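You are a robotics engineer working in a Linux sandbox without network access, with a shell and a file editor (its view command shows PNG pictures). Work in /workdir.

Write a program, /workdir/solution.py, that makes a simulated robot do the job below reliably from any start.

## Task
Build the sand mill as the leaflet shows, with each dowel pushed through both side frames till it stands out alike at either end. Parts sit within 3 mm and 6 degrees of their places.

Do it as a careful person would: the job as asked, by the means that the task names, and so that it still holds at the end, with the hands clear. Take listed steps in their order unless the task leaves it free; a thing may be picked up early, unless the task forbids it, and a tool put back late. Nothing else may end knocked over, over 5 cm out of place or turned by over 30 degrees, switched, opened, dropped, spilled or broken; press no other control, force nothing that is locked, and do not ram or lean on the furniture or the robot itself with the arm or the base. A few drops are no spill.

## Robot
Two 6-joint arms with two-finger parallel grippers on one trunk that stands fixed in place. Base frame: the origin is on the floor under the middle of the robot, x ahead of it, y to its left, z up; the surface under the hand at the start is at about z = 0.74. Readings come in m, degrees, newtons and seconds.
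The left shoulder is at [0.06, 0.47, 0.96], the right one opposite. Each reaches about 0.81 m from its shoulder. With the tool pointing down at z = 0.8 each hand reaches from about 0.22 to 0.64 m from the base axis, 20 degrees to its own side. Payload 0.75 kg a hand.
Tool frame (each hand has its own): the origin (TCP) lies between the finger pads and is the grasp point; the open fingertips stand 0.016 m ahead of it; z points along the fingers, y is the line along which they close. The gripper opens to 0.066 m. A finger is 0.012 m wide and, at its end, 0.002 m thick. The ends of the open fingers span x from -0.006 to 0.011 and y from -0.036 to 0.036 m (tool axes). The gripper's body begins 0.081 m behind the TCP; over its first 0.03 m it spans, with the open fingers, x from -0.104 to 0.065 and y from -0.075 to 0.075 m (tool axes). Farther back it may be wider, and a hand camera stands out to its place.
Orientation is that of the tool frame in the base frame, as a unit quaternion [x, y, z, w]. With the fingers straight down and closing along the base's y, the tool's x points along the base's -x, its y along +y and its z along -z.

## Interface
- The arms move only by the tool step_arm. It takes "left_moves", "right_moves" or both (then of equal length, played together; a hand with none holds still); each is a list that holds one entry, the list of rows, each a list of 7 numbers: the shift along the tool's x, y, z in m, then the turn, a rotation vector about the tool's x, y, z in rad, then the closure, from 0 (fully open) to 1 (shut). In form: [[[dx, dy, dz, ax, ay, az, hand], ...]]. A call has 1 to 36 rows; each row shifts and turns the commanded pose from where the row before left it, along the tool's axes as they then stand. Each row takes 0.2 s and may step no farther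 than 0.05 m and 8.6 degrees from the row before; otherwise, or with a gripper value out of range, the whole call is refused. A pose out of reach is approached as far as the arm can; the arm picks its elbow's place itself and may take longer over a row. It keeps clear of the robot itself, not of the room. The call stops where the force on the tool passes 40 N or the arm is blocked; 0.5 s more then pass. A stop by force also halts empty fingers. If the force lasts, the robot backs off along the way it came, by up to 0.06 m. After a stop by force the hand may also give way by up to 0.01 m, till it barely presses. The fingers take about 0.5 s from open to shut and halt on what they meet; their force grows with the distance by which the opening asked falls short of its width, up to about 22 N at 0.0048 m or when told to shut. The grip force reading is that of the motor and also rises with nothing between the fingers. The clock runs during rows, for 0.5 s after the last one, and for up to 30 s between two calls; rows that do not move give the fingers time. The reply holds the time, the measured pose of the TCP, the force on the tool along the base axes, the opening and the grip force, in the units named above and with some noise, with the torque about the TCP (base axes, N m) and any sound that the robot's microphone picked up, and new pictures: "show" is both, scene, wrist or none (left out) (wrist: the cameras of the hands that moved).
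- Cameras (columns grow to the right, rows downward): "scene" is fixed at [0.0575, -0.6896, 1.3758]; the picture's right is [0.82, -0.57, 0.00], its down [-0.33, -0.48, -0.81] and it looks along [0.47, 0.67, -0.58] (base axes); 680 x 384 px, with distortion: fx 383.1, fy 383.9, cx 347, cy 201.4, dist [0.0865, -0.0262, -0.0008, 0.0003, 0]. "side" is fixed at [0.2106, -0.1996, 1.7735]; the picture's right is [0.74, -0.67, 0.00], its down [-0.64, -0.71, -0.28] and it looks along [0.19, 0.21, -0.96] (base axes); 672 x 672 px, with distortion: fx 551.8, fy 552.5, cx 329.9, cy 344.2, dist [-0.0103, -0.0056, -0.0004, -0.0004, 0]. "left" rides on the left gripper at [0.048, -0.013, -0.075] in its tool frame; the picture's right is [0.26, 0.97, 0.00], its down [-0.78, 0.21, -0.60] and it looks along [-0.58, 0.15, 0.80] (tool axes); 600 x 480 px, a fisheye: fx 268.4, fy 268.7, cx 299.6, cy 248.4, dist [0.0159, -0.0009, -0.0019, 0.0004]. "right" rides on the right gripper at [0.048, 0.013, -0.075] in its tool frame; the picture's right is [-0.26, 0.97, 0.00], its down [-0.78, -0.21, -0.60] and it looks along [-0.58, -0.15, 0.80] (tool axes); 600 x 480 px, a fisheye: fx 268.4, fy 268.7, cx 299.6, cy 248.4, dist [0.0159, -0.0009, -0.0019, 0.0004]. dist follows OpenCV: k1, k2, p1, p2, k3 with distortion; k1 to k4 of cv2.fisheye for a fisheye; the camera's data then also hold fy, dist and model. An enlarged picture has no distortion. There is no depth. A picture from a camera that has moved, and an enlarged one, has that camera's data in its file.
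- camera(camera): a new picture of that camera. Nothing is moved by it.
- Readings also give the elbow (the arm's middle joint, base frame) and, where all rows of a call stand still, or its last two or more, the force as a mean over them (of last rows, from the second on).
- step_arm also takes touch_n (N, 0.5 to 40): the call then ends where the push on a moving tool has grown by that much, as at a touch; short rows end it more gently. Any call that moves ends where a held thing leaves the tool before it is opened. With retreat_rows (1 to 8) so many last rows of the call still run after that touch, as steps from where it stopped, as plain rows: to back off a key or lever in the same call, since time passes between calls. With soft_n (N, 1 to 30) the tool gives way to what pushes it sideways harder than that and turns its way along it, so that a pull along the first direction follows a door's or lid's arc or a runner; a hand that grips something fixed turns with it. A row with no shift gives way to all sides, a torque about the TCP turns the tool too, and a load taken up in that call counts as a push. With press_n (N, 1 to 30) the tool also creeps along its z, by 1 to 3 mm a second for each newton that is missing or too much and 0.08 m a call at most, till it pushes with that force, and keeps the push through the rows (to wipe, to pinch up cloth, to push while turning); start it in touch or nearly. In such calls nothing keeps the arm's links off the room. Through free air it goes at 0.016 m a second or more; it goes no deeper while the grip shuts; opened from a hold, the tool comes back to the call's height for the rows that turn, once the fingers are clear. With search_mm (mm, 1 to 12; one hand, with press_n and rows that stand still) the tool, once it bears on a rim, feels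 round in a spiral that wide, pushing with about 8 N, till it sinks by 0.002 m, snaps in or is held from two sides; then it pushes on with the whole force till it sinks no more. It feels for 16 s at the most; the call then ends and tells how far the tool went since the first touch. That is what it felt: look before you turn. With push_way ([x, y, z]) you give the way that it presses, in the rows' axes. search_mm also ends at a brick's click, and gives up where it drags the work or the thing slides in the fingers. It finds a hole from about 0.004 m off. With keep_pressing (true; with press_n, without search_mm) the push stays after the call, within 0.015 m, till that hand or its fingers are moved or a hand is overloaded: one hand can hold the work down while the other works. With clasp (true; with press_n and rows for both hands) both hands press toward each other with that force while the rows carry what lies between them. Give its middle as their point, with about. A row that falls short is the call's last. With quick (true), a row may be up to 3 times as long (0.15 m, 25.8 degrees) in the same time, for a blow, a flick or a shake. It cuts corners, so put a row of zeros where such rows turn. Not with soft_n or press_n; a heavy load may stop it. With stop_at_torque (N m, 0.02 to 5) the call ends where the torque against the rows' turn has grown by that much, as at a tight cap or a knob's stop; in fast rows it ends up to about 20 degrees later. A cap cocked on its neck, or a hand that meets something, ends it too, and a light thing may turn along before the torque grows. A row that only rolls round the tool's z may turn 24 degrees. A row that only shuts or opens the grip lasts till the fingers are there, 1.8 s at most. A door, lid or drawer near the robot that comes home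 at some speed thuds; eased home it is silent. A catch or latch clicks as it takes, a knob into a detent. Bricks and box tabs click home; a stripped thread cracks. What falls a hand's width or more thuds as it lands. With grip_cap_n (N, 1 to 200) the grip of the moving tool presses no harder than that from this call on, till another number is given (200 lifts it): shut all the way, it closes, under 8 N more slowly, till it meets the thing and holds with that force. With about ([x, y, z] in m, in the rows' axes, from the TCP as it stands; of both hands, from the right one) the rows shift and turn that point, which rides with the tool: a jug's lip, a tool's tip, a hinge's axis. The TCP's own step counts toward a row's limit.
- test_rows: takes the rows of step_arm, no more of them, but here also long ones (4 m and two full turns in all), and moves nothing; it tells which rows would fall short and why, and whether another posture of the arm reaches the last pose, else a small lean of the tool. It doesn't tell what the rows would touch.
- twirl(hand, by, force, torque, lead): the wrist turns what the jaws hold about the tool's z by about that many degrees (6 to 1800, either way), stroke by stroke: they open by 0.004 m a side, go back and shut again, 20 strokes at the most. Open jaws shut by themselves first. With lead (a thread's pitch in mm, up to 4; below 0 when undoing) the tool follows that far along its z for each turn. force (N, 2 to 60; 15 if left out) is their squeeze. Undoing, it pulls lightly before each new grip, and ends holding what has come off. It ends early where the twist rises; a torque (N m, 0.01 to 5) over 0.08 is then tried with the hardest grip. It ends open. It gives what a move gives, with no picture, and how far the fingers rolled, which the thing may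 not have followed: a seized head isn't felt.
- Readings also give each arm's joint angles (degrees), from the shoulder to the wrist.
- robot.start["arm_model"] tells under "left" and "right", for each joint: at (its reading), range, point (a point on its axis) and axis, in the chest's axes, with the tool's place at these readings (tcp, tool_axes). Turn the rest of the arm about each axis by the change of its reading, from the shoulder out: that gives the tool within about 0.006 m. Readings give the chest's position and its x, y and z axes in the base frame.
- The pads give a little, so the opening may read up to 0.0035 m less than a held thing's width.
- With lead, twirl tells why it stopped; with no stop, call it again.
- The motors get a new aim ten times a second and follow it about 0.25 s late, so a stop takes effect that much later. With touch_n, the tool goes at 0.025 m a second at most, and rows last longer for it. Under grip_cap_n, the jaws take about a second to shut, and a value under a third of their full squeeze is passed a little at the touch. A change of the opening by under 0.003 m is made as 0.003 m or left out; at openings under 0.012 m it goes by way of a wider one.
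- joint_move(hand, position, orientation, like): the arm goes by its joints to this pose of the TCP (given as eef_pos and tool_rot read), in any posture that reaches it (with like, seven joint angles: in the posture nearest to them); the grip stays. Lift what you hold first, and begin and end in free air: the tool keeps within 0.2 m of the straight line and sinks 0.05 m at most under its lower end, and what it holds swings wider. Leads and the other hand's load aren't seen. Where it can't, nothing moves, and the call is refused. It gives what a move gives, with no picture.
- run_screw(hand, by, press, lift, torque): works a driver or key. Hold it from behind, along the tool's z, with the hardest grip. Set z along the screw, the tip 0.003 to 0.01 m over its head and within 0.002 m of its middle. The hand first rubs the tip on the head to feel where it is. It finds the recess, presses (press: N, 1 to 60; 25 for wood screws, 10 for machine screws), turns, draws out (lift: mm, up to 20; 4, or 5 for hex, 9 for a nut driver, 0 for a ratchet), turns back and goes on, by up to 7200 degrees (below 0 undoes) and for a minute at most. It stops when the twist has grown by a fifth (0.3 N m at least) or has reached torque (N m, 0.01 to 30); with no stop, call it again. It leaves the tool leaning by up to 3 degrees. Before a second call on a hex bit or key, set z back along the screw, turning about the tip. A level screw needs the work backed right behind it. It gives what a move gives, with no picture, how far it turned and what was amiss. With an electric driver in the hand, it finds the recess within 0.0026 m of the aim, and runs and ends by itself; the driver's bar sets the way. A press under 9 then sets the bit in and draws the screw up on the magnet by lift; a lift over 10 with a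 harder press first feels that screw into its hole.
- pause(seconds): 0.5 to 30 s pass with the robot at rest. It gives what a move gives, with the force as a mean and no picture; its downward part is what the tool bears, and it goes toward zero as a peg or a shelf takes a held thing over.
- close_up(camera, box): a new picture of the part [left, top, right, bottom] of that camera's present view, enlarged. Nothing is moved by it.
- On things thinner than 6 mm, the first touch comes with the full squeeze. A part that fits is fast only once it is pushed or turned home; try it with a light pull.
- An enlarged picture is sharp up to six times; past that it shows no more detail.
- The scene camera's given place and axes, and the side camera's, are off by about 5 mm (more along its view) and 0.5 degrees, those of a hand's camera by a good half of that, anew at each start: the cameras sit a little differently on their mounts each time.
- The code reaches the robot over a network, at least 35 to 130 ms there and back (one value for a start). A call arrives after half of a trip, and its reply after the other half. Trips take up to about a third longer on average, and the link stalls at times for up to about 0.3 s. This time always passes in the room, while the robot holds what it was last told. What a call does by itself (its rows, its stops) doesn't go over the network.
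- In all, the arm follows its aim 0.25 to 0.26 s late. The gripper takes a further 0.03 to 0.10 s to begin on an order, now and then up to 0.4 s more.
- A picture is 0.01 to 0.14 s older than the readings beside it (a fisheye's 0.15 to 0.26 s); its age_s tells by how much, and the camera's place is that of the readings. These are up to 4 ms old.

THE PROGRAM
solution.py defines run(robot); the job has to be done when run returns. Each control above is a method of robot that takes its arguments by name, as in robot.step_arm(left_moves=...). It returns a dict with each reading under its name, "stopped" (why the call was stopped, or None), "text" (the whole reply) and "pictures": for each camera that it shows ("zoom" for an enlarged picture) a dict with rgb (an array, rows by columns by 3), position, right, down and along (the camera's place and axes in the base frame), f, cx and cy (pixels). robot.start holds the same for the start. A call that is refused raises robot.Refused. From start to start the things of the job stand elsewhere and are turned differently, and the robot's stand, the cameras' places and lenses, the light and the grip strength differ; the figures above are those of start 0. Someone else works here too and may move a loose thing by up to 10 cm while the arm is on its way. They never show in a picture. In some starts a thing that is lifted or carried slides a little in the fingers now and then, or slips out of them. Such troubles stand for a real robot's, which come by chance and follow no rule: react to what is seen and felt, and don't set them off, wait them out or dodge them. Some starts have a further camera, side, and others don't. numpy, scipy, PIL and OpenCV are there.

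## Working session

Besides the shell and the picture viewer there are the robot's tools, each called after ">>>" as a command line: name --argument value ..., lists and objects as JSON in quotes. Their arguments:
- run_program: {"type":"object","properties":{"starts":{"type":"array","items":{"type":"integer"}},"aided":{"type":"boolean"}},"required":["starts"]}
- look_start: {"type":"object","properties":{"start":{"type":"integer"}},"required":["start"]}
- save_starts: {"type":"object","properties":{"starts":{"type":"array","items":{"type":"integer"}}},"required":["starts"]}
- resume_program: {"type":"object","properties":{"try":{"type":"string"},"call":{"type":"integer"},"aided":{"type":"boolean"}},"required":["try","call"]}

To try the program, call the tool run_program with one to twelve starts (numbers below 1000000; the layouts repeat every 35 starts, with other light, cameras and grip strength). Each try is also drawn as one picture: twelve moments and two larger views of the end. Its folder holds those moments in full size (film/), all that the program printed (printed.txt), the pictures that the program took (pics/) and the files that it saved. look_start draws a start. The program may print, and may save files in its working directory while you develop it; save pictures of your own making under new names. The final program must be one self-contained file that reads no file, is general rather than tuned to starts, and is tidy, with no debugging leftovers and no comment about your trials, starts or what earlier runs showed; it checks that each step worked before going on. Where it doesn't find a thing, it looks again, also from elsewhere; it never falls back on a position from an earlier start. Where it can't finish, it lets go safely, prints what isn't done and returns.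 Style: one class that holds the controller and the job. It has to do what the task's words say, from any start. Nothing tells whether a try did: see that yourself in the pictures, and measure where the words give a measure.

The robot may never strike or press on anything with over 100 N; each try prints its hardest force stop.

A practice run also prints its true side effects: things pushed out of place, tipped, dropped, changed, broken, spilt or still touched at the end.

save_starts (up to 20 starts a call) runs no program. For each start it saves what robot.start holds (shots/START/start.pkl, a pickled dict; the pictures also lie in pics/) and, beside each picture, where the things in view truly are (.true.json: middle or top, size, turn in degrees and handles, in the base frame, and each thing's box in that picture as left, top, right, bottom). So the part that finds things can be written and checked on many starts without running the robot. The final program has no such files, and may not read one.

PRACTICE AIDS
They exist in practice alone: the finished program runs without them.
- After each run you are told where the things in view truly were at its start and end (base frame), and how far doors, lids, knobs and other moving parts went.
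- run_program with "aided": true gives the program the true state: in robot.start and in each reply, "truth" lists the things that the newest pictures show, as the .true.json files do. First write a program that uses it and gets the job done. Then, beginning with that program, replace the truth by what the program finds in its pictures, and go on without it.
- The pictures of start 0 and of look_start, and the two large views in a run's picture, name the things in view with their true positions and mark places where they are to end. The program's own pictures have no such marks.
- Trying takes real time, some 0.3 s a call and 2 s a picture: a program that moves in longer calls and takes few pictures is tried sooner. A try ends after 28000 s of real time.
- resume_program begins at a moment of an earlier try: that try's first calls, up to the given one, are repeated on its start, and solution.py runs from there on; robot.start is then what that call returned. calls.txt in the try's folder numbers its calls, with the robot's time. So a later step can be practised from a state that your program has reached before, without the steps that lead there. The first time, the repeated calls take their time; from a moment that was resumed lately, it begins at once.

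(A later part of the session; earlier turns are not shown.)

```bash
cd /workdir && cat src/c_vision2.py src/h_handle.py
```

```text
# ---------------------------------------------------------------- finding things

def lying(materials, *ways):
    """Poses on the table, each given as height, tilt about x, and how far either way its turn about z matters."""
    return [(shift(z=height) @ about(0, tilt), turn, materials) for height, tilt, turn in ways]


# In the order in which they are searched for. The first of each thing's poses is the one that it is laid out in.
WOODS = [WOOD, BROWN, BEECH, END_GRAIN]
RESTING = {
    "base": lying([TEAL], (18, 0, 90)), "prop": lying([BLUE], (0, 0, 90)), "rack": lying(WOODS, (0, 0, 90)),
    "hopper": lying([ORANGE], (0, 0, 0), (44, 180, 0), (17, 70, 180)),
    "sieve": lying([GREEN], (0, 0, 0), (21, 180, 0), (27, 90, 180)),
    "yellow": lying([YELLOW], (28, 0, 90)) + lying([YELLOW, VEILED[YELLOW], WHITE], (20, 90, 0)),
    "red": lying([RED], (28, 0, 90)) + lying([RED, VEILED[RED], WHITE], (20, 90, 0)),
    "rest": lying(WOODS, (0, 0, 90)), "cradle": lying(WOODS, (0, 0, 90)),
    "leaflet": lying([*PLAIN[1:]], (10, 0, 30)),
    "tray": lying([WHITE], (0, 0, 90), (27, 180, 90), (19, 90, 180)),
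    "deck": lying([BLUE], (12, 0, 180), (0, 0, 180)) + lying(WOODS, (6, 180, 180)),
    "frame": lying(WOODS, (18, 0, 180), (3, 90, 180), (3, -90, 180)),
    "dowel": lying([BEECH], (15, 0, 90), (5, 0, 90), (22, 0, 90))}
# Holders are known by what they hold: its kind and the poses that it may have there.
LOADS = {"rack": [("frame", shift(0, y, 18) @ about(2, [0, 180])) for y in (-27, 27)],
         "rest": [("dowel", shift([x], 0, 15)) for x in (-66, -22, 22, 66)],
         "prop": [("deck", shift([0], 0, 12) @ about(2, [0, 180]))]}
HOLDERS = (*LOADS, "cradle")
# The shapes in which each thing shows a colour that is searched for. The rest's rails are coloured much like dowels.
LOOKS = {kind: [(SHAPES[kind], [WOOD] if kind in HOLDERS else ways[0][2])] for kind, ways in RESTING.items()}
LOOKS["rest"].append((shape([], [block(-88, 88, y, y + 2, 0, 12) for y in (-28, 26)]), [BEECH]))
# What a thing's colours leave open.
VARIANTS = {"leaflet": shift(y=[-90, -60, -30, 0, 30, 60, 90]), **dict.fromkeys(WHEELS, about(1, [0, 15, 30]))}
NAMES = {"frame": ["frame 1", "frame 2"], "dowel": ["dowel 1", "dowel 2", "dowel 3", "dowel 4"]}
GROUND = np.stack(np.meshgrid(np.arange(0.1, 1.0, 0.008), np.arange(-0.8, 0.8, 0.008), TABLE_TOP, indexing="ij"), -1)[:, :, 0]
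# The left hand's views of the table: x and y of the point looked at, the tool's tilt and its distance.
OVERVIEWS = ((345, 60, 5, 315), (640, 80, 36, 440), (640, 380, 36, 440), (345, 420, 5, 315))
VIEW_ERROR = spread(0.8, 0.5)


def support(found):
    """How much a fit speaks for the part being there."""
    return np.sqrt(found["count"]) * (found["share"] - 0.5) if found else 0.0


def new_fit(view, form, T, doubt, beside=()):
    """Fits a shape near a pose in the room, beside these shapes; None if it slides onto a known part of its kind."""
    back = inv(view["eye"])
    found = fit(view, form, back @ T, doubt, view["screens"] + [(other["solids"], back @ at, 0.3 * MM) for other, at in beside])
    twins = [(solids, at, 5 * MM) for solids, at, _ in view["screens"] if solids is form["solids"]]
    return None if found and hidden(2 * unit(apply(found["pose"], form["points"])), twins).mean() > 0.8 else found


def consensus(views, form, T, doubt):
    """The pose of a shape after fitting it in view after view, each leaving less doubt for the next."""
    for view in views * 2:
        found = new_fit(view, form, T, doubt + VIEW_ERROR)
        if support(found) > 0:
            matrix = np.linalg.solve(np.eye(6) + found["matrix"] @ VIEW_ERROR, found["matrix"])
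            T, doubt = view["eye"] @ found["pose"], np.linalg.inv(np.linalg.inv(doubt) + matrix)
    return T


def look_up(picture, image, points, otherwise):
    """The image's values at points that are given in the camera's axes."""
    seen = in_view(picture, points)
    column, row = np.moveaxis(project(picture, points) * seen[..., None] + 0.5, -1, 0).astype(int)
    return np.where(seen, image[row, column], otherwise)


def suits(picture, materials):
    """An image of how well each pixel suits these materials, and no other better."""
    if "alike" not in picture:
        picture["alike"] = np.array([likeness(picture["tone"], material) for material in range(len(COLOURS))])
        picture["odds"] = picture["alike"] / COLOURS[:, 4:].prod(1)[:, None, None] ** 0.7
    lead = picture["odds"][materials].max(0) / picture["odds"][[*PLAIN, *materials]].max(0)
    return np.minimum(2 * picture["alike"][materials].max(0), 1) * lead


def bare_table(picture, camera):
    """The cells of the ground that a picture shows to be one piece of bare table."""
    bare = np.uint8(look_up(picture, suits(picture, [TABLE]), apply(inv(camera), GROUND), 0) > 0.6)
    labels = cv2.connectedComponents(cv2.morphologyEx(bare, cv2.MORPH_OPEN, np.ones((3, 3), np.uint8)))[1]
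    sizes = np.bincount(labels.ravel(), minlength=2)[1:]
    return np.isin(labels, 1 + np.flatnonzero(sizes > sizes.max() / 4))


def within(hull, points, margin=0.0):
    return (points[..., :2] @ hull[:, :2].T + hull[:, 2] < -margin).all(-1)


def coarse(picture, test):
    """An image of the pixels whose rays (camera's axes) pass a test, and of their neighbours."""
    rows, columns = picture["rgb"].shape[:2]
    grid = np.stack(np.meshgrid(np.arange(2, columns, 4), np.arange(2, rows, 4)), -1)
    mask = test(rays(picture, grid).reshape(-1, 3)).reshape(grid.shape[:2])
    return cv2.resize(cv2.dilate(np.uint8(mask), np.ones((2, 2), np.uint8)), (columns, rows)) > 0


def covered(picture, bodies):
    return coarse(picture, lambda ways: hidden(2 * ways, bodies))


def at_height(eyes, ways, height):
    """Where rays come down to that height over the table."""
    return eyes + ways * ((TABLE_TOP + height - eyes[..., 2]) / np.minimum(ways[:, 2], -0.01))[:, None]


def off_table(picture, hull):
    eye = picture["eye"]
    return coarse(picture, lambda ways: ~within(hull, at_height(eye[:3, 3], ways @ eye[:3, :3].T, 0)))


def probes(shapes, dice):
    """Points inside these shapes, and points on the table around them."""
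    bodies = [apply(T, body["corners"]) for form, T in shapes for body in form["solids"]]
    areas = np.array([ConvexHull(corners).area for corners in bodies])
    inside = np.array([dice.dirichlet(np.full(len(bodies[k]), 3 / len(bodies[k]))) @ bodies[k]
                       for k in dice.choice(len(bodies), 120, p=areas / areas.sum())])
    corners = np.vstack(bodies)
    rim = corners[ConvexHull(corners[:, :2]).vertices] * [1, 1, 0]
    rim = np.vstack([rim, rim[:1]])
    lengths = np.r_[0, np.cumsum(norm(np.diff(rim, axis=0)))]
    rim = resample(rim, lengths, np.linspace(0, lengths[-1], 40, endpoint=False))
    around = rim + 0.009 * unit(np.cross(np.roll(rim, -1, 0) - np.roll(rim, 1, 0), Z))
    return inside, dice.permutation(around)


def coloured_rays(views, dice):
    """The eyes and ways of many rays, drawn from the pixels that have the colour that is searched for."""
    ways = [rays(view, np.argwhere(view["colour"] > 0.2)[:, ::-1]) @ view["eye"][:3, :3].T for view in views]
    eyes = np.repeat([view["eye"][:3, 3] for view in views], list(map(len, ways)), 0)
    some = dice.integers(max(len(eyes), 1), size=50000 * bool(len(eyes)))
    return eyes[some], np.vstack(ways)[some]


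def distinct(places, merits, apart, count):
    """The best few of these places that lie so far apart."""
    kept = []
    for k in np.argsort(-merits):
        if len(kept) < count and all(norm(places[k] - places[kept]) > apart):
            kept.append(k)
    return kept


def sightings(views, shapes, turn, hull, boxes, dice):
    """Poses on the table, with their merit: the shapes cover their colour, with table all around, and lie in no box."""
    inside, around = map(np.float32, probes(shapes, dice))

    def poses(tries):
        return pose(tries * [1, 1, 0] + TABLE_TOP * Z, spin(2, tries[..., 2]))

    def merit(tries, step):
        total, seen, world = 0, 0.5, np.float32(poses(tries))
        for view in views:
            T = np.float32(inv(view["eye"])) @ world
            colour = look_up(view, view["colour"], apply(T, inside[::step]), 0)
            total += colour.mean(-1) + look_up(view, view["table"], apply(T, around[::step]), 0).mean(-1)
            seen += (colour != 0).mean(-1)
        return total / seen - (box_gaps(apply(world, inside[::2 * step]), boxes) < 0).mean(-1)

    eyes, ways = coloured_rays(views, dice)
    points, turns = inside[dice.integers(len(inside), size=len(eyes))], dice.uniform(-turn, turn, len(eyes)) * DEG
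    tries = np.c_[(at_height(eyes, ways, points[:, 2]) - (spin(2, turns) @ points[..., None])[..., 0])[:, :2], turns]
    tries = tries[within(hull, tries)][:4000]
    if not len(tries):
        return []
    radius = norm(around - around.mean(0)).mean()
    best = tries[distinct(tries / [radius, radius, 1], merit(tries, 4), 0.7, 12)]
    for scatter in (0.25, 0.15, 0.08, 0.04, 0.02):
        tries = best[:, None] + dice.normal(0, scatter, (len(best), 50, 3)) * [radius, radius, turn > 0]
        tries[:, 0] = best
        merits = merit(tries, 1)
        best = np.take_along_axis(tries, np.argsort(-merits)[:, :4, None], 1).mean(1)
    merits = merits.max(1)
    say('   merits',np.round(np.sort(merits)[::-1],2))
    kept = distinct(best / [radius, radius, 1], merits, 0.3, 8)
    return [(merits[k], poses(best[k])) for k in kept if merits[k] > max(0.08, merits.max() / 2)]


def glimpses(views, form, focus, boxes, dice):
    """Poses near the focus, at any height and tilt, in which a shape covers its colour from all sides and lies in no box."""
    inside = np.float32(probes([(form, np.eye(4))], dice)[0])
    centre, radius = pose(inside.mean(0)), norm(inside - inside.mean(0)).mean()
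    inside = apply(inv(centre), inside)

    def merit(points):
        points = np.float32(points)
        colour = sum(look_up(view, view["colour"], apply(np.float32(inv(view["eye"])), points), 0) for view in views)
        return colour.mean(-1) / len(views) - (box_gaps(points[..., ::2, :], boxes) < -MM).mean(-1)

    eyes, ways = coloured_rays(views, dice)
    spots = at_height(eyes, ways, 0.2 * dice.random(len(eyes)) ** 1.5)
    spots = spots[norm((spots - focus)[:, :2]) < 0.2]
    if len(spots) < 10:
        return []
    spots = spots[np.argsort(-merit(spots[:, None]))[:1 + len(spots) // 10]]
    tries = pose(dice.choice(spots, 12000), Rotation.random(12000, dice).as_matrix()) @ pose(-dice.choice(inside, 12000))
    for count, scatter in ((40, 0.3), (40, 0.2), (30, 0.2), (30, 0.12), (20, 0.12), (20, 0.07), (20, 0.04), (20, 0.03)):
        merits = merit(apply(tries, inside[::2 + 2 * (len(tries) > 5000)]))
        extents = tries[:, :3, :3] @ np.cov(inside.T / radius) @ tries[:, :3, :3].swapaxes(1, 2)
        best = tries[distinct(np.c_[tries[:, :3, 3] / radius, extents.reshape(-1, 9)], merits, 0.3, count)]
        steps = dice.normal(0, scatter, (len(best), 100, 6)) * np.repeat([radius / 2, 1], 3)
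        steps[:, 0] = 0
        tries = (best[:, None] @ exp(steps.reshape(-1, 6)).reshape(-1, 100, 4, 4)).reshape(-1, 4, 4)
    say('   glimpses',np.round(merit(apply(best,inside))[:8],2))
    return (best[:8, None] @ np.array([np.eye(4), *(about(axis, 180) for axis in range(3))]) @ inv(centre)).reshape(-1, 4, 4)

    # ------------------------------------------------------------ handling parts

    def travel(self, hand, stops):
        for stop in stops:
            path = between(self.q[hand], stop, 16)
            narrow = self.gaps(hand, path, self.obstacles(hand)).min() < 0.7 * CLEARANCE
            self.follow(hand, path[1:], 0.5 if narrow or self.held(hand) in WHEELS else 1)

    def go(self, hand, goal, make_way=True):
        """Moves an arm through free air to a posture. The other arm steps aside if it has to."""
        if np.allclose(goal, self.q[hand], atol=0.7 * DEG):
            return
        if not np.isfinite(goal).all():
            raise Setback(f"the {hand} arm is too short")
        taken = make_way and self.gaps(hand, goal, boxes_of(self.other_arm(hand))) < 15 * MM
        stops = None if taken else self.route(hand, goal, 1 if make_way else 3)
        if stops is None and make_way:
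            self.step_aside(OTHER[hand], hand_shapes(hand, self.tool(hand, goal), FULL_OPENING))
            stops = self.route(hand, goal)
        if stops is None:
            self.shunned[hand].append(goal)
            raise Setback(f"the {hand} arm finds no way")
        self.travel(hand, stops)

    def step_aside(self, hand, keep_clear=()):
        """Takes an arm out of the other's way. A load stays over the table, on the arm's own side."""
        if hand in self.firm or self.held(hand) in self.fitted:
            return
        if not self.held(hand):
            return self.go(hand, PARKED[hand], False)
        places = self.dice.uniform((0.25, 0.15, 0.82), (0.55, 0.55, 1.05), (600, 3)) * [1, SIDE[hand], 1]
        q = self.joints(hand, pose(places, spin(2, self.dice.normal(0, 0.6, 600)) @ self.place(hand)[:3, :3]))
        q = q[np.isfinite(strain(q))]
        gap = self.gaps(hand, q, self.obstacles(hand, more=keep_clear))
        cost = strain(q) + self.load_risk(hand, q) + 0.5 * np.abs(q - self.q[hand]).max(1) - 50 * gap
        cost -= 8 * SIDE[hand] * self.tool(hand, q)[:, 1, 3]
        self.go(hand, q[cost.argmin()], False)

    def clear_for(self, hand, tools, opening):
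        """Has the other arm step aside if it is near these poses of the tool."""
        other = OTHER[hand]
        if self.gaps(hand, self.joints(hand, tools), boxes_of(self.arm_shapes(other)), opening).min() < 1.5 * CLEARANCE:
            self.step_aside(other, [shape for tool in tools for shape in hand_shapes(hand, tool, FULL_OPENING)])

    def watch(self, hand, focus, names, keep_clear=()):
        """Brings a hand to where it sees these parts well. False if it finds no such place."""
        if self.closure[hand] and not self.held(hand):
            self.set_opening(hand, FULL_OPENING)
        for k, q in enumerate(self.viewpoints(hand, focus, names, keep_clear)[:5]):
            stops = [] if np.allclose(q, self.q[hand], atol=0.7 * DEG) else self.route(hand, q, 1 + k // 2)
            if stops is not None:
                self.travel(hand, stops)
                return True
        return False

    def grip(self, hand, name, hold, grasp, askew=np.eye(4)):
        """Goes to a part, looking at it on the way in, and shuts the fingers on it."""
        width = HOLDS[self.kind[name]]["width"][hold]
        opening = min(width + SLACK, FULL_OPENING)
        back = self.joints(hand, self.place(name) @ grasp @ shift(z=-60))
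        wide = self.gaps(hand, back, self.obstacles(hand), FULL_OPENING) > 8 * MM
        self.set_opening(hand, FULL_OPENING if wide else opening)
        self.go(hand, back, self.parent[name] not in HANDS)
        if not self.look(hand, name, close=True)[0]:
            raise Setback(f"the {name} isn't where it was", name)
        self.set_opening(hand, opening)
        self.line(hand, self.place(name) @ grasp @ shift(z=-20), 0.5)
        if self.look(hand, name)[0] is False:
            raise Setback(f"the {name} isn't where it was", name)
        self.trim(hand, self.place(name) @ grasp, 1.5)
        self.set_opening(hand, 0, 4)
        if not width - 5 < self.opening[hand] < width + 7:
            raise Setback(f"the fingers missed the {name}", name)
        self.attach(name, hand)
        self.hold[hand], self.gripped[hand] = hold, self.opening[hand]
        square = grasp @ inv(askew)
        self.local[name] = exp(log(self.local[name] @ square) * [1, 0, 1, 0, 1, 0]) @ inv(square)
        self.loosen(name, spread(1, 1.5))
        if name in self.dowels and grasp[1, 3] > 0:
            self.turn_round(name)

    def check_hold(self, hand, mm=1.0, degrees=1.5):
        """Measures anew how the part lies in the fingers."""
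        name = self.held(hand)
        self.loosen(name, self.slip(name, mm, degrees))
        if self.look(hand, name)[0] is False:
            raise Setback(f"the {name} has slipped", name)

    def pick(self, hand, name, hold, grasp, askew):
        self.clear_for(hand, self.place(name) @ grasp @ shift(z=[0, -60]), FULL_OPENING)
        self.grip(hand, name, hold, grasp, askew)
        height = self.place(name)[2, 3] + LIFT
        for _ in range(2):
            if self.place(name)[2, 3] < height - 7 * MM:
                self.line(hand, pose((height - self.place(name)[2, 3]) * Z) @ self.place(hand), 0.2, False)
                self.check_hold(hand, 2, 3)

    def draw_back(self, hand, length):
        """Draws the tool straight back by so many millimetres, or as far as the arm can."""
        tools = self.place(hand) @ shift(z=-np.linspace(0, length, 12))
        q = self.joints(hand, tools)
        reach = np.cumprod(np.abs(np.diff(q, axis=0)).max(1) < 15 * DEG).sum()
        self.line(hand, tools[reach], 0.4)

    def let_go(self, hand, parent, back=50, steady=None):
        """Opens the fingers and draws them back. Loose between them, a part is first steadied at that pose."""
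        name, width = self.held(hand), self.opening[hand] + 1
        tool = None if steady is None else self.bring(hand, steady)
        self.attach(name, parent)
        if steady is not None:
            self.set_opening(hand, width + 3.5)
            self.trim(hand, pose(2 * MM * Z) @ tool, 1.0, 0.1)
            self.local[name] = inv(self.place(parent)) @ steady
        self.set_opening(hand, width + SLACK, 3)
        self.draw_back(hand, back)
        self.loosen(name, spread(0.7, 1))

    def hand_over(self, giver, value):
        """Passes a part to the other hand, in the air over the table."""
        name, taker = self.held(giver), OTHER[giver]
        kind, boxes = self.kind[name], self.obstacles(but=[name])
        cost = self.passes(kind, giver, inv(self.local[name]), self.opening[giver] + 1, value[taker])
        best = np.argsort(cost, None)[:min(24, np.isfinite(cost).sum())]
        turns, takes = np.unravel_index(best, cost.shape)
        grasps = symmetries(kind, 15)[turns] @ HOLDS[kind]["tool"][takes]
        places = pose(self.dice.uniform((0.26, -0.25, 0.8), (0.55, 0.25, 1.1), (12000, 3)),
                      Rotation.random(12000, self.dice).as_matrix())
        giving = self.joints(giver, places @ inv(self.local[name]) @ shift(z=[[0], [-50]]))
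        ease = strain(giving).mean(0) + 0.3 * np.nan_to_num(np.abs(giving[0] - self.q[giver]).max(1))
        some = np.argsort(ease)[:min(2000, np.isfinite(ease).sum())]
        places, giving = places[some], giving[:, some]
        taking = self.joints(taker, places[:, None] @ grasps @ shift(z=[[[0]], [[-60]]]))
        total = (ease[some] + 0.8 * self.load_risk(giver, giving[0]))[:, None] + strain(taking).mean(0) + cost.ravel()[best]
        total += 0.2 * np.nan_to_num(np.abs(taking[0] - PARKED[taker]).max(-1))
        total += np.where(np.abs(taking[0] - taking[1]).max(-1) < 30 * DEG, 0, np.inf)
        order = np.argsort(total, None)[:min(3000, np.isfinite(total).sum())]
        for first in range(0, len(order), 100):
            k, g = np.unravel_index(order[first:first + 100], total.shape)
            gap = np.minimum(self.gaps(giver, giving[:, k], boxes), self.gaps(taker, taking[:, k, g], boxes, FULL_OPENING))
            clear = np.flatnonzero(gap.min(0) > 1.3 * CLEARANCE)
            if len(clear):
                k, g = k[clear[0]], g[clear[0]]
                break
        else:
            raise Setback(f"the {name} can't be passed on")
        self.clear_for(giver, self.tool(giver, giving[:, k]), None)
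        self.go(giver, giving[0, k])
        self.check_hold(giver)
        self.grip(taker, name, takes[g], grasps[g])
        self.set_opening(giver, self.opening[giver] + SLACK + 1, 3)
        self.draw_back(giver, 50)
        self.check_hold(taker, 2, 4)

    def fetch(self, name, value, direct=False):
        """Gets a part into a hand in one of the holds that are worth most; unless it has to be direct, if need be
        by way of a handier place on the table. Gives the hand."""
        kind, free = self.kind[name], [hand for hand in HANDS if self.held(hand) in (None, name)]
        ahead = self.with_passes(kind, value, 2 * (len(free) - 1))
        if self.parent[name] not in HANDS:
            cost, hand, *grasp = self.best_grasp(name, ahead, free)
            if np.isinf(cost) and len(free) < 2:
                self.empty_hands()
                return self.fetch(name, value, direct)
            if np.isinf(cost) and not direct and np.isfinite([*value.values()]).any():
                self.put_aside(name, min(HANDS, key=lambda h: value[h].min()))
                return self.fetch(name, value, True)
            if np.isinf(cost):
                raise Setback(f"the {name} is out of reach", name)
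            self.pick(hand, name, *grasp)
        for rounds in (1, 0) if len(free) == 2 else ():
            hand = self.parent[name]
            if self.hold[hand] is None or value[hand][self.hold[hand]] > ahead[hand][self.hold[hand]]:
                ahead = self.with_passes(kind, value, rounds)
                self.hand_over(hand, ahead)
        return self.parent[name]

    def move(self, name, spots, costs=0):
        """Sets a part down on the table, at the handiest of these poses."""
        hand = self.fetch(name, self.worth(name, spots, LIFT * Z, extra=costs), True)
        goals = spots[:, None] @ symmetries(self.kind[name])
        cost = self.efforts(hand, self.bring(hand, goals), self.opening[hand] + 1, np.reshape(costs, (-1, 1)),
                            self.obstacles(but=[name]), LIFT * Z)
        if np.isinf(cost.min()):
            self.hold[hand] = None
            raise Setback(f"there is no room to set the {name} down")
        goal = goals[np.unravel_index(cost.argmin(), cost.shape)]
        tools = self.bring(hand, shift(z=[0, 35]) @ goal)
        self.clear_for(hand, tools, None)
        self.go(hand, self.joints(hand, tools[1]))
        self.check_hold(hand)
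        self.line(hand, self.bring(hand, shift(z=7) @ goal), 0.3)
        self.line(hand, self.bring(hand, shift(z=-1) @ goal), 0.1, False)
        self.let_go(hand, None)
        self.ground(name, 12)
        self.loosen(name, self.jolt(name) / 4)
        if self.look(hand, name, close=True)[0] is False:
            raise Setback(f"the {name} didn't stay where it was put", name)

    def put_aside(self, name, taker=None):
        """Sets a part down in a free place that the work doesn't need; for a taker, where that hand can pick it up."""
        kind = self.kind[name]
        rest, turn, _ = RESTING[kind][kind in ("frame", "deck", "dowel")]
        x, y, turns = np.meshgrid(np.arange(240, 640, 25), np.arange(-500, 501, 25), np.arange(0, max(2 * turn, 1), 30))
        # The fingertips stand out below the deck, so it is let go a little above the table.
        spots = shift(x.ravel(), y.ravel(), TABLE_TOP / MM + 5 * (kind == "deck")) @ about(2, turns.ravel()) @ rest
        points = apply(spots, SHAPES[kind]["points"])
        gap = box_gaps(points, boxes_of(self.things([name]) + self.reserved)).min(1)
        costs = 3 * np.maximum(1 - gap / 0.07, 0) ** 2 + 2 * norm(spots[:, :2, 3] - self.place(name)[:2, 3])
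        costs[(gap < 0.02) | ~within(self.table, points, 0.04).all(1)] = np.inf
        tools = spots[:, None] @ symmetries(kind, 30) @ HOLDS[kind]["tool"][0]
        ease = {hand: (strain(self.joints(hand, tools)) + 2 * tools[..., 2, 2] + 2).min(1) for hand in HANDS}
        nearer = min(HANDS, key=lambda hand: norm(self.place(name)[:3, 3] - self.shoulder[hand]))
        costs += (ease[taker] if taker else np.minimum(*ease.values())) + 0.5 * ease[nearer].clip(max=4)
        some = np.argsort(costs)[:min(600, np.isfinite(costs).sum()):6]
        if taker:
            boxes = self.obstacles(but=[name])
            costs[some] += self.efforts(taker, tools[some], HOLDS[kind]["width"][0], 0, boxes, LIFT * Z).min(1)
        self.move(name, spots[some], costs[some])

    def lay_down(self, hand):
        """Lets go of a load just above a free part of the table, whichever way it lies in the fingers."""
        name, count = self.held(hand), 3000
        tools = pointing(*self.dice.uniform((-180, 0, -180), (180, 90, 180), (count, 3)).T)
        points = apply(tools @ self.local[name], SHAPES[self.kind[name]]["points"])
        places = np.c_[self.dice.uniform((0.25, -0.5), (0.6, 0.5), (count, 2)), TABLE_TOP + 6 * MM - points[..., 2].min(1)]
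        tools = pose(places) @ tools
        q = self.joints(hand, shift(z=[[0], [40]]) @ tools)
        some = np.flatnonzero(np.isfinite(strain(q)).all(0))
        gap = box_gaps(points[some] + places[some, None], boxes_of(self.things([name]) + self.reserved)).min(1)
        cost = strain(q[0, some]) + self.load_risk(hand, q[0, some]) + 20 * places[some, 2] - 60 * gap
        cost[self.gaps(hand, q[0, some], self.obstacles(hand, [name]), self.opening[hand] + SLACK) < 8 * MM] += 100
        self.go(hand, q[1, some[cost.argmin()]])
        self.line(hand, tools[some[cost.argmin()]], 0.2, False)
        self.let_go(hand, None)
```

```bash
cd /workdir && cat src/k_run.py && grep -n "tray" src/*.py | grep -v "^src/b_shapes" && sed -n 1,140p src/i_job.py
```

```text
    def assemble(self):
        """Does the steps of the leaflet that are still to do."""
        if self.missing(*HOLDS):
            self.survey()
        if not (self.fitted or self.dowels and np.allclose(self.site, self.place("base"), atol=0.03)):
            self.empty_hands(but="base")
            self.place_base()
            back = inv(self.place("base"))
            self.frames = sorted(NAMES["frame"], key=lambda name: self.place(name)[0, 3])
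            self.dowels = sorted(NAMES["dowel"], key=lambda name: norm((back @ self.place(name))[:3, 3]))
            self.first_side = np.sign((back @ self.place(self.frames[0]))[1, 3])

        def on(part, x=0, y=0, z=0):
            return lambda: self.place(part) @ shift(x, y, z)

        steps = [(self.seat, "tray", on("base", z=-12), 12, ["base"], "base"),
                 (self.seat, self.frames[0], on("base", y=25 * self.first_side), 11, ["base"], "base"),
                 (self.seat, self.frames[1], on("base", y=-25 * self.first_side), 11, ["base"], "base"),
                 (self.axle, self.dowels[0], "low axle", "yellow"),
                 (self.axle, self.dowels[1], "high axle", "red"),
                 (self.seat, "deck", lambda: self.across_frames(0, 140), 27, self.frames, "base"),
                 (self.pin, self.dowels[2], "low pin"),
                 (self.pin, self.dowels[3], "high pin"),
                 (self.seat, "hopper", on("deck", -14, 0, -6), 12, ["deck"], "deck"),
                 (self.seat, "sieve", on("hopper", z=37), 7, ["deck", "hopper"], "hopper")]
        for step, name, *details in steps:
            if name not in self.fitted:
                step(name, *details)
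        self.check_seat("hopper", "sieve")

    # ------------------------------------------------------------ setbacks

    def withdraw(self, hand):
        """Takes a hand out of a narrow place, the way that it came."""
        name = self.held(hand)
        if name in self.fitted and name in self.dowels and self.depth(name, 1) < 2:
            wheel = dict(zip(self.dowels, WHEELS)).get(name)
            if wheel not in self.fitted or self.parent[wheel] in HANDS and self.depth(name, 0) < 22:
                self.pull_out(hand)
        if name in self.fitted:
            return self.let_go(hand, "base", 30 if name in self.dowels else 110)
        if name is None:
            if self.closure[hand] == 1:
                self.set_opening(hand, self.opening[hand] + SLACK, 3)
            way = -self.place(hand)[:3, 2]
        elif name in self.dowels and self.gaps(hand, self.q[hand], boxes_of([(SITE, self.place("base"))])) < -0.04:
            way = -self.place(name)[:3, 1]
        else:
            way = Z
        tools = pose(np.arange(0, 0.121, 0.01)[:, None] * way) @ self.place(hand)
        q = self.joints(hand, tools)
        reach = np.isfinite(q).all(1).cumprod().sum()
        gaps = self.gaps(hand, q[:reach], self.obstacles(hand)).clip(max=0.015)
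        if gaps.argmax():
            self.line(hand, tools[gaps.argmax()], 0.15, False)

    def empty_hands(self, but=None):
        """Sets down what the hands hold: properly if that can be done, else just as it is."""
        for hand in HANDS:
            name = self.held(hand)
            try:
                if name not in (None, but):
                    self.put_aside(name, self.holder if name in WHEELS else None)
            except Setback:
                if self.dropped(hand) or self.parent[name] not in HANDS:
                    raise
                self.lay_down(self.parent[name])
                self.find(name)

    def dropped(self, hand):
        """Whether the part that a hand should hold is gone."""
        return bool(self.held(hand)) and self.opening[hand] < min(self.gripped[hand] / 3, 2)

    def recover(self, suspects, again):
        """After a setback: frees the hands, and finds out where everything is."""
        self.adrift, self.firm = {*HANDS}, {}
        self.take(self.robot.pause(seconds=1.0))
        self.lost.update(name for name in suspects if name in self.kind and self.parent[name] not in HANDS)
        for hand in filter(self.dropped, HANDS):
            name = self.held(hand)
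            self.attach(name, "base" if name in self.fitted else None)
            self.loosen(name, self.jolt(name))
            if name not in self.fitted:
                self.local[name][2, 3] = TABLE_TOP
                self.lost.add(name)
        for hand in sorted(HANDS, key=lambda hand: self.held(hand) not in self.dowels):
            self.withdraw(hand)
        for hand in HANDS:
            name = self.held(hand)
            if name in suspects:
                self.loosen(name, self.jolt(name))
                if not self.held(OTHER[hand]) and self.watch(OTHER[hand], self.place(name)[:3, 3], [name]):
                    self.look(OTHER[hand], name)
                again |= self.look(hand, name)[0] is False
        if self.fitted:
            self.jostled(2, 2)
        off, dowel = self.worst_dowel()
        if off > 23:
            self.loosen(dowel, spread(3, 6))
            self.thread(dowel)
        self.find_lost()
        if again or off > 3 or abs(self.worst_lean()) > 2:
            self.empty_hands()
        if not self.missing(*HOLDS) and not any(map(self.held, HANDS)):
            self.review()
            self.settle()

    def find_lost(self):
        while self.lost:
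            name = min(self.lost)
            self.find(name)
            self.lost.discard(name)

    def build(self):
        """Builds the mill, and takes the work up again after setbacks. True if it is done."""
        setbacks = []
        while sum(done == len(self.fitted) for done, _ in setbacks) < 8 and len(setbacks) < 25:
            try:
                if setbacks:
                    self.recover(setbacks[-1][1][1:], setbacks.count(setbacks[-1]) > 1)
                self.assemble()
                return True
            except Failure as error:
                print("Giving up:", error)
                break
            except Exception as error:
                setbacks.append((len(self.fitted), error.args if isinstance(error, Setback) else (repr(error),)))
                print("Setback:", setbacks[-1][1][0])
                say('SETBACK',error.args,[f.name for f in traceback.extract_tb(error.__traceback__)][1:],'' if isinstance(error,Setback) else 'BUG '+traceback.format_exc())
        return False

    def finish(self):
        """Sets down what the hands still hold, and takes them out of the way. What fails is tried once more."""
        self.firm = {}
        for step in (*(partial(self.withdraw, hand) for hand in HANDS), self.empty_hands,
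                     *(partial(self.step_aside, hand) for hand in HANDS)):
            for _ in range(2):
                try:
                    step()
                    break
                except Exception as error:
                    print("While clearing away:", error)

    def run(self):
        done = self.build()
        self.finish()
        if done:
            print("The sand mill is built.")
        else:
            parts = [name for kind in HOLDS for name in NAMES.get(kind, [kind]) if name not in ("base", *self.fitted)]
            print("Not done:", "fitting the " + ", ".join(parts) if parts else "the last check of the mill")


def run(robot):
    SandMill(robot).run()
src/c_vision2.py:20:    "tray": lying([WHITE], (0, 0, 90), (27, 180, 90), (19, 90, 180)),
src/d_holds.py:49:    "tray": hold_set("tray", pinches([(0, 0, 21.5)], Y, -Z, 38, 4.5, range(-60, 61, 15))
src/f_sight2.py:215:        return [name for name in ("tray", "hopper", "sieve", *WHEELS) if name in self.kind and self.parent[name] is None]
src/i_job.py:41:            if self.parent[name] == "base" and name != "tray":
src/k_run.py:17:        steps = [(self.seat, "tray", on("base", z=-12), 12, ["base"], "base"),

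    # ------------------------------------------------------------ the job

    def across_frames(self, x, z):
        """The pose midway between the frames at a place of their outline, its y leading through both."""
        a, b = (apply(self.place(name), np.array([x, 0, z]) * MM) for name in self.frames)
        base = self.place("base")[:3, :3]
        y = unit(a - b) * np.sign((a - b) @ base[:, 1])
        ahead = unit(np.cross(y, base[:, 2]))
        return pose((a + b) / 2, np.column_stack([ahead, y, np.cross(ahead, y)]))

    def turn_costs(self, hand, goal, away):
        """The turns that leave the held part as it is, and how hard it is to set it in each."""
        name = self.held(hand)
        turns, short = symmetries(self.kind[name], 5), shift(y=-SHORT * (name in self.dowels))
        tools = self.bring(hand, goal @ turns @ short)
        cost = self.efforts(hand, tools, self.opening[hand] + 1, self.scatter(hand, tools), self.obstacles(but=[name]), away)
        if np.isinf(cost.min()):
            self.hold[hand] = None
            raise Setback(f"the {name} lies badly in the fingers")
        order = np.argsort(cost)[:np.isfinite(cost).sum()]
        return turns[order], cost[order]

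    def offset(self, name, goal, way):
        """How far the part's leading end is beside its line into the goal, and how far it has to go."""
        points = SHAPES[self.kind[name]]["points"]
        ahead = points @ goal[:3, :3].T @ way
        points = points[ahead > ahead.max() - 13 * MM]
        rest = apply(goal, points) - apply(self.place(name), points)
        return norm(rest - np.outer(rest @ way, way)).max() / MM, (rest @ way).max() / MM

    def bring(self, hand, goal):
        """The pose of the tool at which the held part is at the goal."""
        return goal @ inv(self.local[self.held(hand)])

    def jostled(self, mm=0.7, lean=0.3):
        """Allows for the mill having given way to a touch: it slides, and its frames lean in their slots."""
        self.loosen("base", spread((mm, mm, 0.05), (0.03, 0.03, 0.4 * mm)))
        together, coupled = np.zeros(len(self.cover)), self.parent["deck"] == "base"
        for name in self.kind:
            if self.parent[name] == "base" and name != "tray":
                slide = adjoint(inv(self.local[name])) @ np.r_[-Y * self.local[name][2, 3] * DEG, 0, 0, 0]
                together[self.block[name]] = own = (LEANING if name in self.frames else slide) * lean
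                self.loosen(name, spread(0.1, 0.05) * (name not in self.frames) + np.outer(own, own) * (0.02 if coupled else 0.5))
        self.cover += np.outer(together, together)

    def line_up(self, hand, goal, way, distance, mates, mouth=None):
        """Brings the held part in line with the goal, that many millimetres before it, as both cameras see it."""
        name = self.held(hand)
        for _ in range(4):
            self.line(hand, self.bring(hand, pose(-distance * MM * way) @ goal()), 0.3)
            self.loosen(name, self.slip(name, 0.5, 1))
            before = self.offset(name, goal(), way)[0]
            mate, *_, part = zip(*(self.look(eye, *mates, name, at=mouth) for eye in (OTHER[hand], hand)))
            if not any(part):
                raise Setback(f"the {name} has slipped", name)
            if False in mate and not any(mate):
                raise Setback(f"the {mates[0]} isn't where it was", mates[0])
            say('   lined up',before,self.offset(name, goal(), way))
            if self.offset(name, goal(), way)[0] < 1.5:
                return

    def advance(self, hand, goal, depth, way=-Z):
        """Moves the held part that way to the goal; False if it is stopped. Around the mouth, which lies so many
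        millimetres before the goal, it goes in small steps, and it enters only in line."""
        name, stalls, waits = self.held(hand), 0, 0
        aside, left = self.offset(name, goal(), way)
        least = left
        while left > 1.2 and stalls < 3:
            wait = depth - 1 < left < depth + 6 and aside > 1.0 and waits < 6
            step = max(0, left - 14, min(left - 3, depth + 3) if left > depth - 4 else 0)
            to_go = max(left, depth + 2) if wait else step - 2 * stalls
            self.line(hand, self.bring(hand, pose(-to_go * MM * way) @ goal()), 0.12, to_go > depth - 2 and not stalls)
            aside, left = self.offset(name, goal(), way)
            waits, stalls, least = waits + wait, 0 if wait or least - left > 1 else stalls + 1, min(least, left)
            say('   advance %.1f -> %.1f aside %.1f'%(to_go,left,aside),self.reply[hand+'_ft_force'])
        return left < 3

    def mill(self):
        """The parts that a dowel is measured against."""
        return ["base", *(name for name in (*self.frames, "deck") if name in self.fitted)]

    def aligned(self, name, goal):
        """The goal for a round part, turned about its axis as the part is."""
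        return goal @ nearest(symmetries(self.kind[name], 1), inv(goal) @ self.place(name))

    def to_go(self, dowel):
        """How many millimetres a dowel that has entered its hole is short of its place."""
        return -(inv(self.fitted[dowel]()) @ self.place(dowel))[1, 3] / MM

    def thread(self, dowel):
        """Takes in that a dowel's axis leads through the holes that it has passed."""
        for y in (-25, 25):
            hole = (inv(self.place(dowel)) @ self.fitted[dowel]() @ shift(y=y))[:3, 3]
            if abs(hole[1]) < 45 * MM:
                self.assume((adjoint(pose(-hole)) @ self.rates(dowel, "base"))[[0, 2]], hole[::2], 0.3 * MM)

    def track(self, hand):
        """Measures the held dowel and the mill, either of which may have given way."""
        name = self.held(hand)
        self.jostled(0.7, 1.2)
        self.loosen(name, self.slip(name, 0.5, 2))
        for eye in (OTHER[hand], hand):
            self.look(eye, *self.mill(), name)

    def leading(self, hand, goal):
        """The tool's pose in the goal's axes at which the held dowel lies there."""
        return inv(goal) @ self.bring(hand, self.aligned(self.held(hand), goal))

    def twist(self, hand, goal, lead, step):
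        """Turns the held dowel to and fro about its axis while the hand goes on by so many millimetres.
        Pushed without turning, a dowel wedges itself in its hole."""
        share, boxes = np.linspace(0, 1, 13)[1:], self.obstacles(hand, [*self.frames, *WHEELS])
        along = (inv(goal) @ self.place(hand) @ inv(lead))[1, 3] / MM + step * (0.3 + 0.7 * share)
        for swing in SWINGS:
            tools = goal @ shift(y=along) @ about(1, swing * np.sin(2 * np.pi * share)) @ lead
            q = self.joints(hand, tools)
            if np.isfinite(strain(q)).all() and np.abs(np.diff(q, axis=0)).max() < 10 * DEG:
                gaps = self.gaps(hand, q, boxes, self.opening[hand])
                if gaps.min() > min(4 * MM, gaps[-1] - 2 * MM):
                    break
        say('   twist',swing,'%.1f'%step)
        self.play(hand, tools, np.sign(step) * goal[:3, 1])

    def course(self, goal, slope):
        """The line along which a dowel is led to its goal: a little high, since the frames lift easily, and downhill
        by so many degrees, since a frame that leans with the push then clamps it less."""
        hole, turn = apply(goal, -25 * MM * Y), exp(np.r_[0, 0, 0, slope * DEG * np.cross(Z, goal[:3, 1])])
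        return pose(hole + (0.3 + 0.35 * abs(slope)) * MM * Z) @ turn @ pose(-hole) @ goal

    def enter(self, hand, goal, slope=0):
        """Brings the held dowel's tip into the hole of the nearer frame."""
        name, way = self.held(hand), goal()[:3, 1]

        def course():
            return self.course(goal(), slope)

        for _ in range(5):
            self.adrift.add(hand)
            self.surplus.clear()
```

```bash
cd /workdir && cat dev/offline.py tmp/h6.py dev/show.py && cat src/d_holds.py && grep -n "def turn_round" -A14 src/e_core.py
```

```text
"""Rebuilds views of a final-build run (no log) from its pictures' json; calibrates on the base."""
import sys,json;sys.path.insert(0,'/workdir/dev')
exec(open('/workdir/dev/lib.py').read())
from mont import mont,rundir
def say(*a): 
    if VERBOSE: print(*a)
VERBOSE=True
class Off:
    def __init__(s,run,start):
        s.d=rundir(run)+'/pics/';s.start=pickle.load(open(f'/workdir/shots/{start}/start.pkl','rb'))
        s.m=SandMill(FakeRobot(s.start));s.mount={h:s.m.local[h+' camera'].copy() for h in HANDS}
    def view(s,n,opening=.066):
        m=s.m;hand=n.split('_')[1];p=json.load(open(s.d+n+'.json'));p['rgb']=cv2.imread(s.d+n+'.png')[:,:,::-1].copy()
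        reply=dict(s.start)
        for h in HANDS:
            T=cam_T(p)@inv(s.mount[h]) if h==hand else pose(m.shoulder[h])@forward(PARKED[h])
            q=backward(pose(-m.shoulder[h])@T)
            reply[h+'_eef_pos']=T[:3,3];reply[h+'_tool_rot']=Rotation.from_matrix(T[:3,:3]).as_quat()
            reply[h+'_joint angles']=np.insert(q/JOINT_SIGNS[h]/DEG,2,0);reply[h+'_opening']=opening
        m.take(reply)
        if hand not in m.table_tone: m.develop(hand,s.start['pictures'][hand])
        return dict(m.develop(hand,p),reply=reply,eye=m.place(hand+' camera'),name=n)
    def calibrate(s,views):
        m=s.m
        (e,*found),view=max(((m.seek([v],'base'),v) for v in views),key=lambda v:v[0][0]);print('base',e)
        m.adopt([view],'base',*found)
        for _ in range(2):
            for v in m.revisit(sorted(views,key=lambda v:norm((v['eye']-m.place('base'))[:3,3]))): print(v['name'],m.match(v,'base'),end='; ')
        bare=sum(bare_table(v,v['eye']) for v in m.revisit(views));m.table=ConvexHull(GROUND[bare>0][:,:2]).equations
    def by_truth(s,start,views,kinds=('rack','cradle','sieve','deck')):
        m=s.m
        for kind,T in true_parts(layout_things(start)):
            if kind in kinds: m.add(kind,None,T,spread((1.5,1.5,.5),(.1,.1,1)),kind)
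        for _ in range(3):
            for v in m.revisit(views):
                r=[m.match(v,k) for k in kinds if k in m.kind]
                if _==2: print(v['name'],r,end='; ')
        bare=sum(bare_table(v,v['eye']) for v in m.revisit(views));m.table=ConvexHull(GROUND[bare>0][:,:2]).equations
exec(open('/workdir/tmp/g4.py').read().split("if __name__=='__main__':\n    m,V")[0]);say=lambda *a:None
for d in sorted(sum((glob.glob(f'/workdir/runs/{p}_start*') for p in sys.argv[1:]),[])):
    if not os.path.exists(d+'/pics.pkl'): continue
    run=d.split('/')[-1].replace('_start',':')
    for c in finds(d):
        if c['name'] not in WHEELS: continue
        try: m,V,name=setup(run,c['n'])
        except Exception as e: print(run,c['n'],'skip',e);continue
        if not V: continue
        m.kind.pop(name,None);m.dice=np.random.default_rng(0);res=[]
        for k in (2,4,6):
            if k<=len(V):
                e,T,ch=m.seek(V[:k],name,True);res.append(round(float(e),1))
                if e>=2*EVIDENCE: break
        print(run,c['n'],name,len(V),res,T is not None and (np.round(T[:3,3]/MM).tolist(),round(float(T[2,1]),2),[f and round(float(f['share']),2) for f in ch[0][2]]),flush=True)
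"""show.py RUN[:START] m1,m2,.. cols [cell]: overlays of logged matches (guess yellow, fit magenta) -> tmp/a.png"""
import sys
exec(open('/workdir/dev/lib.py').read())
from mont import rundir
FORMS=dict(SHAPES,f1=FINGERS[1],f2=FINGERS[-1],pl=PALMS['left'],pr=PALMS['right'],link=LINK)
def pic(run,n):
    fs=sorted((f for f in glob.glob(run+'/pics/*.png') if '/000_' not in f),key=lambda f:int(f.split('/')[-1].split('_')[0]))
    p=pickle.load(open(run+'/pics.pkl','rb'))[n];p['rgb']=cv2.imread(fs[n-1])[:,:,::-1].copy();return p
def load(run,k):
    M=pickle.load(open(run+'/matches.pkl','rb'))[k];p=pic(run,M['pic'])
    p['tone']=tones(p['rgb'])-p['table']+np.float32([0,0,0 if p.get('model')=='fisheye' else .2])
    return M,p,[(FORMS[n]['solids'],T,m) for n,T,m in M['screens']]
if __name__=='__main__':
    run=rundir(sys.argv[1]);ims=[]
    for k in sys.argv[2].split(','):
        M,p,scr=load(run,int(k.strip('gwr')));T=M['guess'] if 'g' in k or M['pose'] is None else M['pose']
        im=draw(p,[] if 'r' in k else [(SHAPES[M['kind']],T,scr)],2,'w' not in k).copy();cv2.putText(im,k,(5,25),0,.9,(0,255,0),2);ims.append(im)
    mont(ims,int(sys.argv[3]),'/workdir/tmp/a.png',int(sys.argv[4]) if len(sys.argv)>4 else 600,.8)


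# ---------------------------------------------------------------- ways to hold the parts

SLACK = 14


def pinches(points, closing, way, width, bite, tilts, cost=0.0, rolls=(0, 180)):
    """Holds that close along an axis on one of these points. The fingers come along the given way, or
    tilted about that axis, and their tips reach past the point by the bite."""
    axes = pose(turn=np.column_stack([np.cross(closing, way), closing, way]))
    pad = np.array([3.5, 0, 16 - bite])
    return [(shift(*point) @ axes @ about(1, tilt) @ about(2, roll) @ shift(*-pad), width, pad * MM, cost)
            for point in points for tilt in tilts for roll in rolls]


def hold_set(kind, holds, axis=None, flip=None):
    """Keeps the holds in which the hand is clear of the part. A round part has an axis; flip is an axis
    about which half a turn leaves the part as it was."""
    own = boxes_of([(SHAPES[kind], np.eye(4))])
    kept = []
    for hold in holds:
        balls = hand_balls("left", min(hold[1] + SLACK, FULL_OPENING))
        if (box_gaps(apply(hold[0], balls[:, :3]), own) - balls[:, 3]).min() > 1.5 * MM:
            kept.append(hold)
    return dict(zip(("tool", "width", "pad", "cost"), map(np.array, zip(*kept))), axis=axis, flip=flip)


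def symmetries(kind, step=10):
    holds = HOLDS[kind]
    turns = np.eye(4)[None] if holds["axis"] is None else about(holds["axis"], np.arange(0, 360, step))
    return turns if holds["flip"] is None else np.concatenate([turns, turns @ about(holds["flip"], 180)])


def wheel_holds(kind):
    return hold_set(kind, pinches([(0, 0, 22)], Y, -Z, 38, 6, [0], rolls=[0])
                    + pinches([(0, -16, 0)], X, Y, 56, 8, (0, 20, 40), 1), axis=1, flip=2)


def cup_holds(kind, height, bite):
    return hold_set(kind, pinches([(0, 0, height)], X, -Z, 54, bite, range(0, 181, 15)), axis=2)


# The dowel's first hold is the one that it is pushed in with: at its very end, the camera facing its tip.
HOLDS = {
    "base": hold_set("base", pinches([(0, 37.8, -5)], Y, -Z, 36.4, 4, range(-45, 46, 15))
                     + pinches([(-25, 37.8, -5), (25, 37.8, -5)], Y, -Z, 36.4, 4, range(-45, 46, 15), 1.5)
                     + pinches([(78.3, 0, -5)], X, -Z, 47.4, 4, range(-45, 46, 15), 1.5), flip=2),
    "tray": hold_set("tray", pinches([(0, 0, 21.5)], Y, -Z, 38, 4.5, range(-60, 61, 15))
                     + pinches([(-32, 0, 21), (32, 0, 21)], Y, -Z, 38, 5, range(-60, 61, 30), 1)
                     + pinches([(52.7, 0, 23)], X, -Z, 2.6, 5, range(-45, 46, 15), 2)
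                     + pinches([(-32, 0, 8), (32, 0, 8)], Y, Z, 38, 5, (-30, 0, 30), 1)
                     + pinches([(-32, 16, 13.5), (32, 16, 13.5)], Z, -Y, 27, 5, (-30, 0, 30), 1), flip=2),
    "frame": hold_set("frame", pinches([(-10, 0, 90)], Y, -Z, 6, 8, range(-30, 46, 15))
                      + pinches([(-42, 0, 92), (10, 0, 52)], Y, -Z, 6, 8, range(-30, 46, 15), 1)
                      + pinches([(-74, 0, 120), (74, 0, 120), (-74, 0, 60), (74, 0, 60)], Y, -Z, 6, 8, range(-90, 91, 45), 2)
                      + [hold for way in (Y, -Y) for hold in pinches([(5, 0, 51.5)], Z, way, 31, 1.5, (-20, 0, 20), 5)
                         + pinches([(74, 0, 90)], X, way, 32, 1.5, (-20, 0, 20), 6)]),
    "deck": hold_set("deck", pinches([(0, 0, 3)], Y, -Z, 54, 6, range(-45, 46, 15))
                     + pinches([(-25, 0, 3), (25, 0, 3)], Y, -Z, 54, 6, range(-45, 46, 15), 1)
                     + pinches([(-14, 22, 3), (-14, -22, 3)], Y, -Z, 10.5, 4, range(-45, 46, 15), 2)
                     + [hold for way in (Z, -Z) for hold in
                        pinches([(-28, 0, 3), (0, 0, 3), (28, 0, 3)], Y, way, 54, 1.5, (0,), 4)]),
    "dowel": hold_set("dowel", pinches([(0, -40.5, 0)], X, -Z, 10, 6.5, [57], rolls=[0])
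                      + pinches([(0, 12, 0)], X, -Z, 10, 5, range(-30, 31, 15), 0.3)
                      + pinches([(0, 40, 0)], X, -Z, 10, 5, range(-30, 31, 15), 0.6)
                      + pinches([(0, 25, 0)], X, -Z, 10, 3, range(-30, 31, 15), 1), axis=1, flip=2),
    "yellow": wheel_holds("yellow"), "red": wheel_holds("red"),
    "hopper": cup_holds("hopper", 36, 6), "sieve": cup_holds("sieve", 14, 4)}
# The poses of the tool whose shut fingertips touch the middle of a dowel's end.
FINGERTIPS = shift(y=-48) @ pose(turn=HOLDS["dowel"]["tool"][0, :3, :3]) @ about(1, [0, -20, -10, 10]) @ shift(-8, 0, -16)
# Above the deck, there is room to grip a dowel till it is so many millimetres short of its place.
SHORT = 5
PUSHING = shift(y=-SHORT) @ HOLDS["dowel"]["tool"][0]
# A dowel is twisted to and fro by so many degrees as it is pushed; by less where there is no room.
SWINGS = (12, 9, 6)
# Through a wheel a dowel is led downhill by so many degrees, on its way in and on its way out.
SLOPE_IN, SLOPE_OUT = 0.7, -1.2
# A wheel waits for its dowel so many millimetres off the middle, its hub close behind the nearer frame.
HUB_REACH = 1.5
# How a frame moves as it leans by one degree in its slots.
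LEANING = adjoint(shift(z=-6)) @ np.r_[0, 0, 0, X * DEG]


def straddles(xs, middle, height, opening):
    """Braces from above with open fingers: the tool's pose on the base, for a push along its y; the opening; a cost."""
    return [(shift(x, middle, height) @ about(1, tilt) @ about(0, 180) @ about(2, roll) @ shift(-3.5, 0, -16), opening, 0)
            for x in xs for tilt in range(-30, 31, 15) for roll in (0, 180)]


def props():
    """Braces with shut fingertips against the posts of the far frame."""
    tools = pointing(*np.array(np.meshgrid((-130, -110, -90, -70, -50), (60, 80), (0, 90, 180, 270))).reshape(3, -1))
    foremost = apply(tools, block(-5.5, 5.5, -2, 2, 0, 0))[..., 1].min(1)
    return [(shift(x, 28 - y, 116) @ tool @ shift(-3.5, 0, -16), 0, 2) for x in (-74, 74) for tool, y in zip(tools, foremost)]


# Bare frames are held by two tabs, each with one finger; once the deck joins them, one touch holds both.
BRACES = {decked: [np.array(column) for column in zip(*braces)] for decked, braces in (
    (False, straddles((-74, 74), 6, 157, 45.6)), (True, straddles((-35, 0, 35), -5.3, 139, FULL_OPENING) + props()))}
109:    def turn_round(self, name):
110-        """Names the axes of a part that is the same both ways round the other way."""
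111-        change = np.eye(len(self.cover))
112-        change[self.block[name], self.block[name]] = adjoint(about(2, 180))
113-        self.local[name], self.cover = self.local[name] @ about(2, 180), change @ self.cover @ change.T
114-
115-    def held(self, hand):
116-        return next((name for name in self.kind if self.parent[name] == hand), None)
117-
118-    def carried_by(self, name, carrier):
119-        return name is not None and (name == carrier or self.carried_by(self.parent[name], carrier))
120-
121-    def posture(self, reply, hand):
122-        """The joint angles, made finer with the reading of the tool's pose."""
123-        q = np.delete(reply[hand + "_joint angles"], 2) * JOINT_SIGNS[hand] * DEG
```

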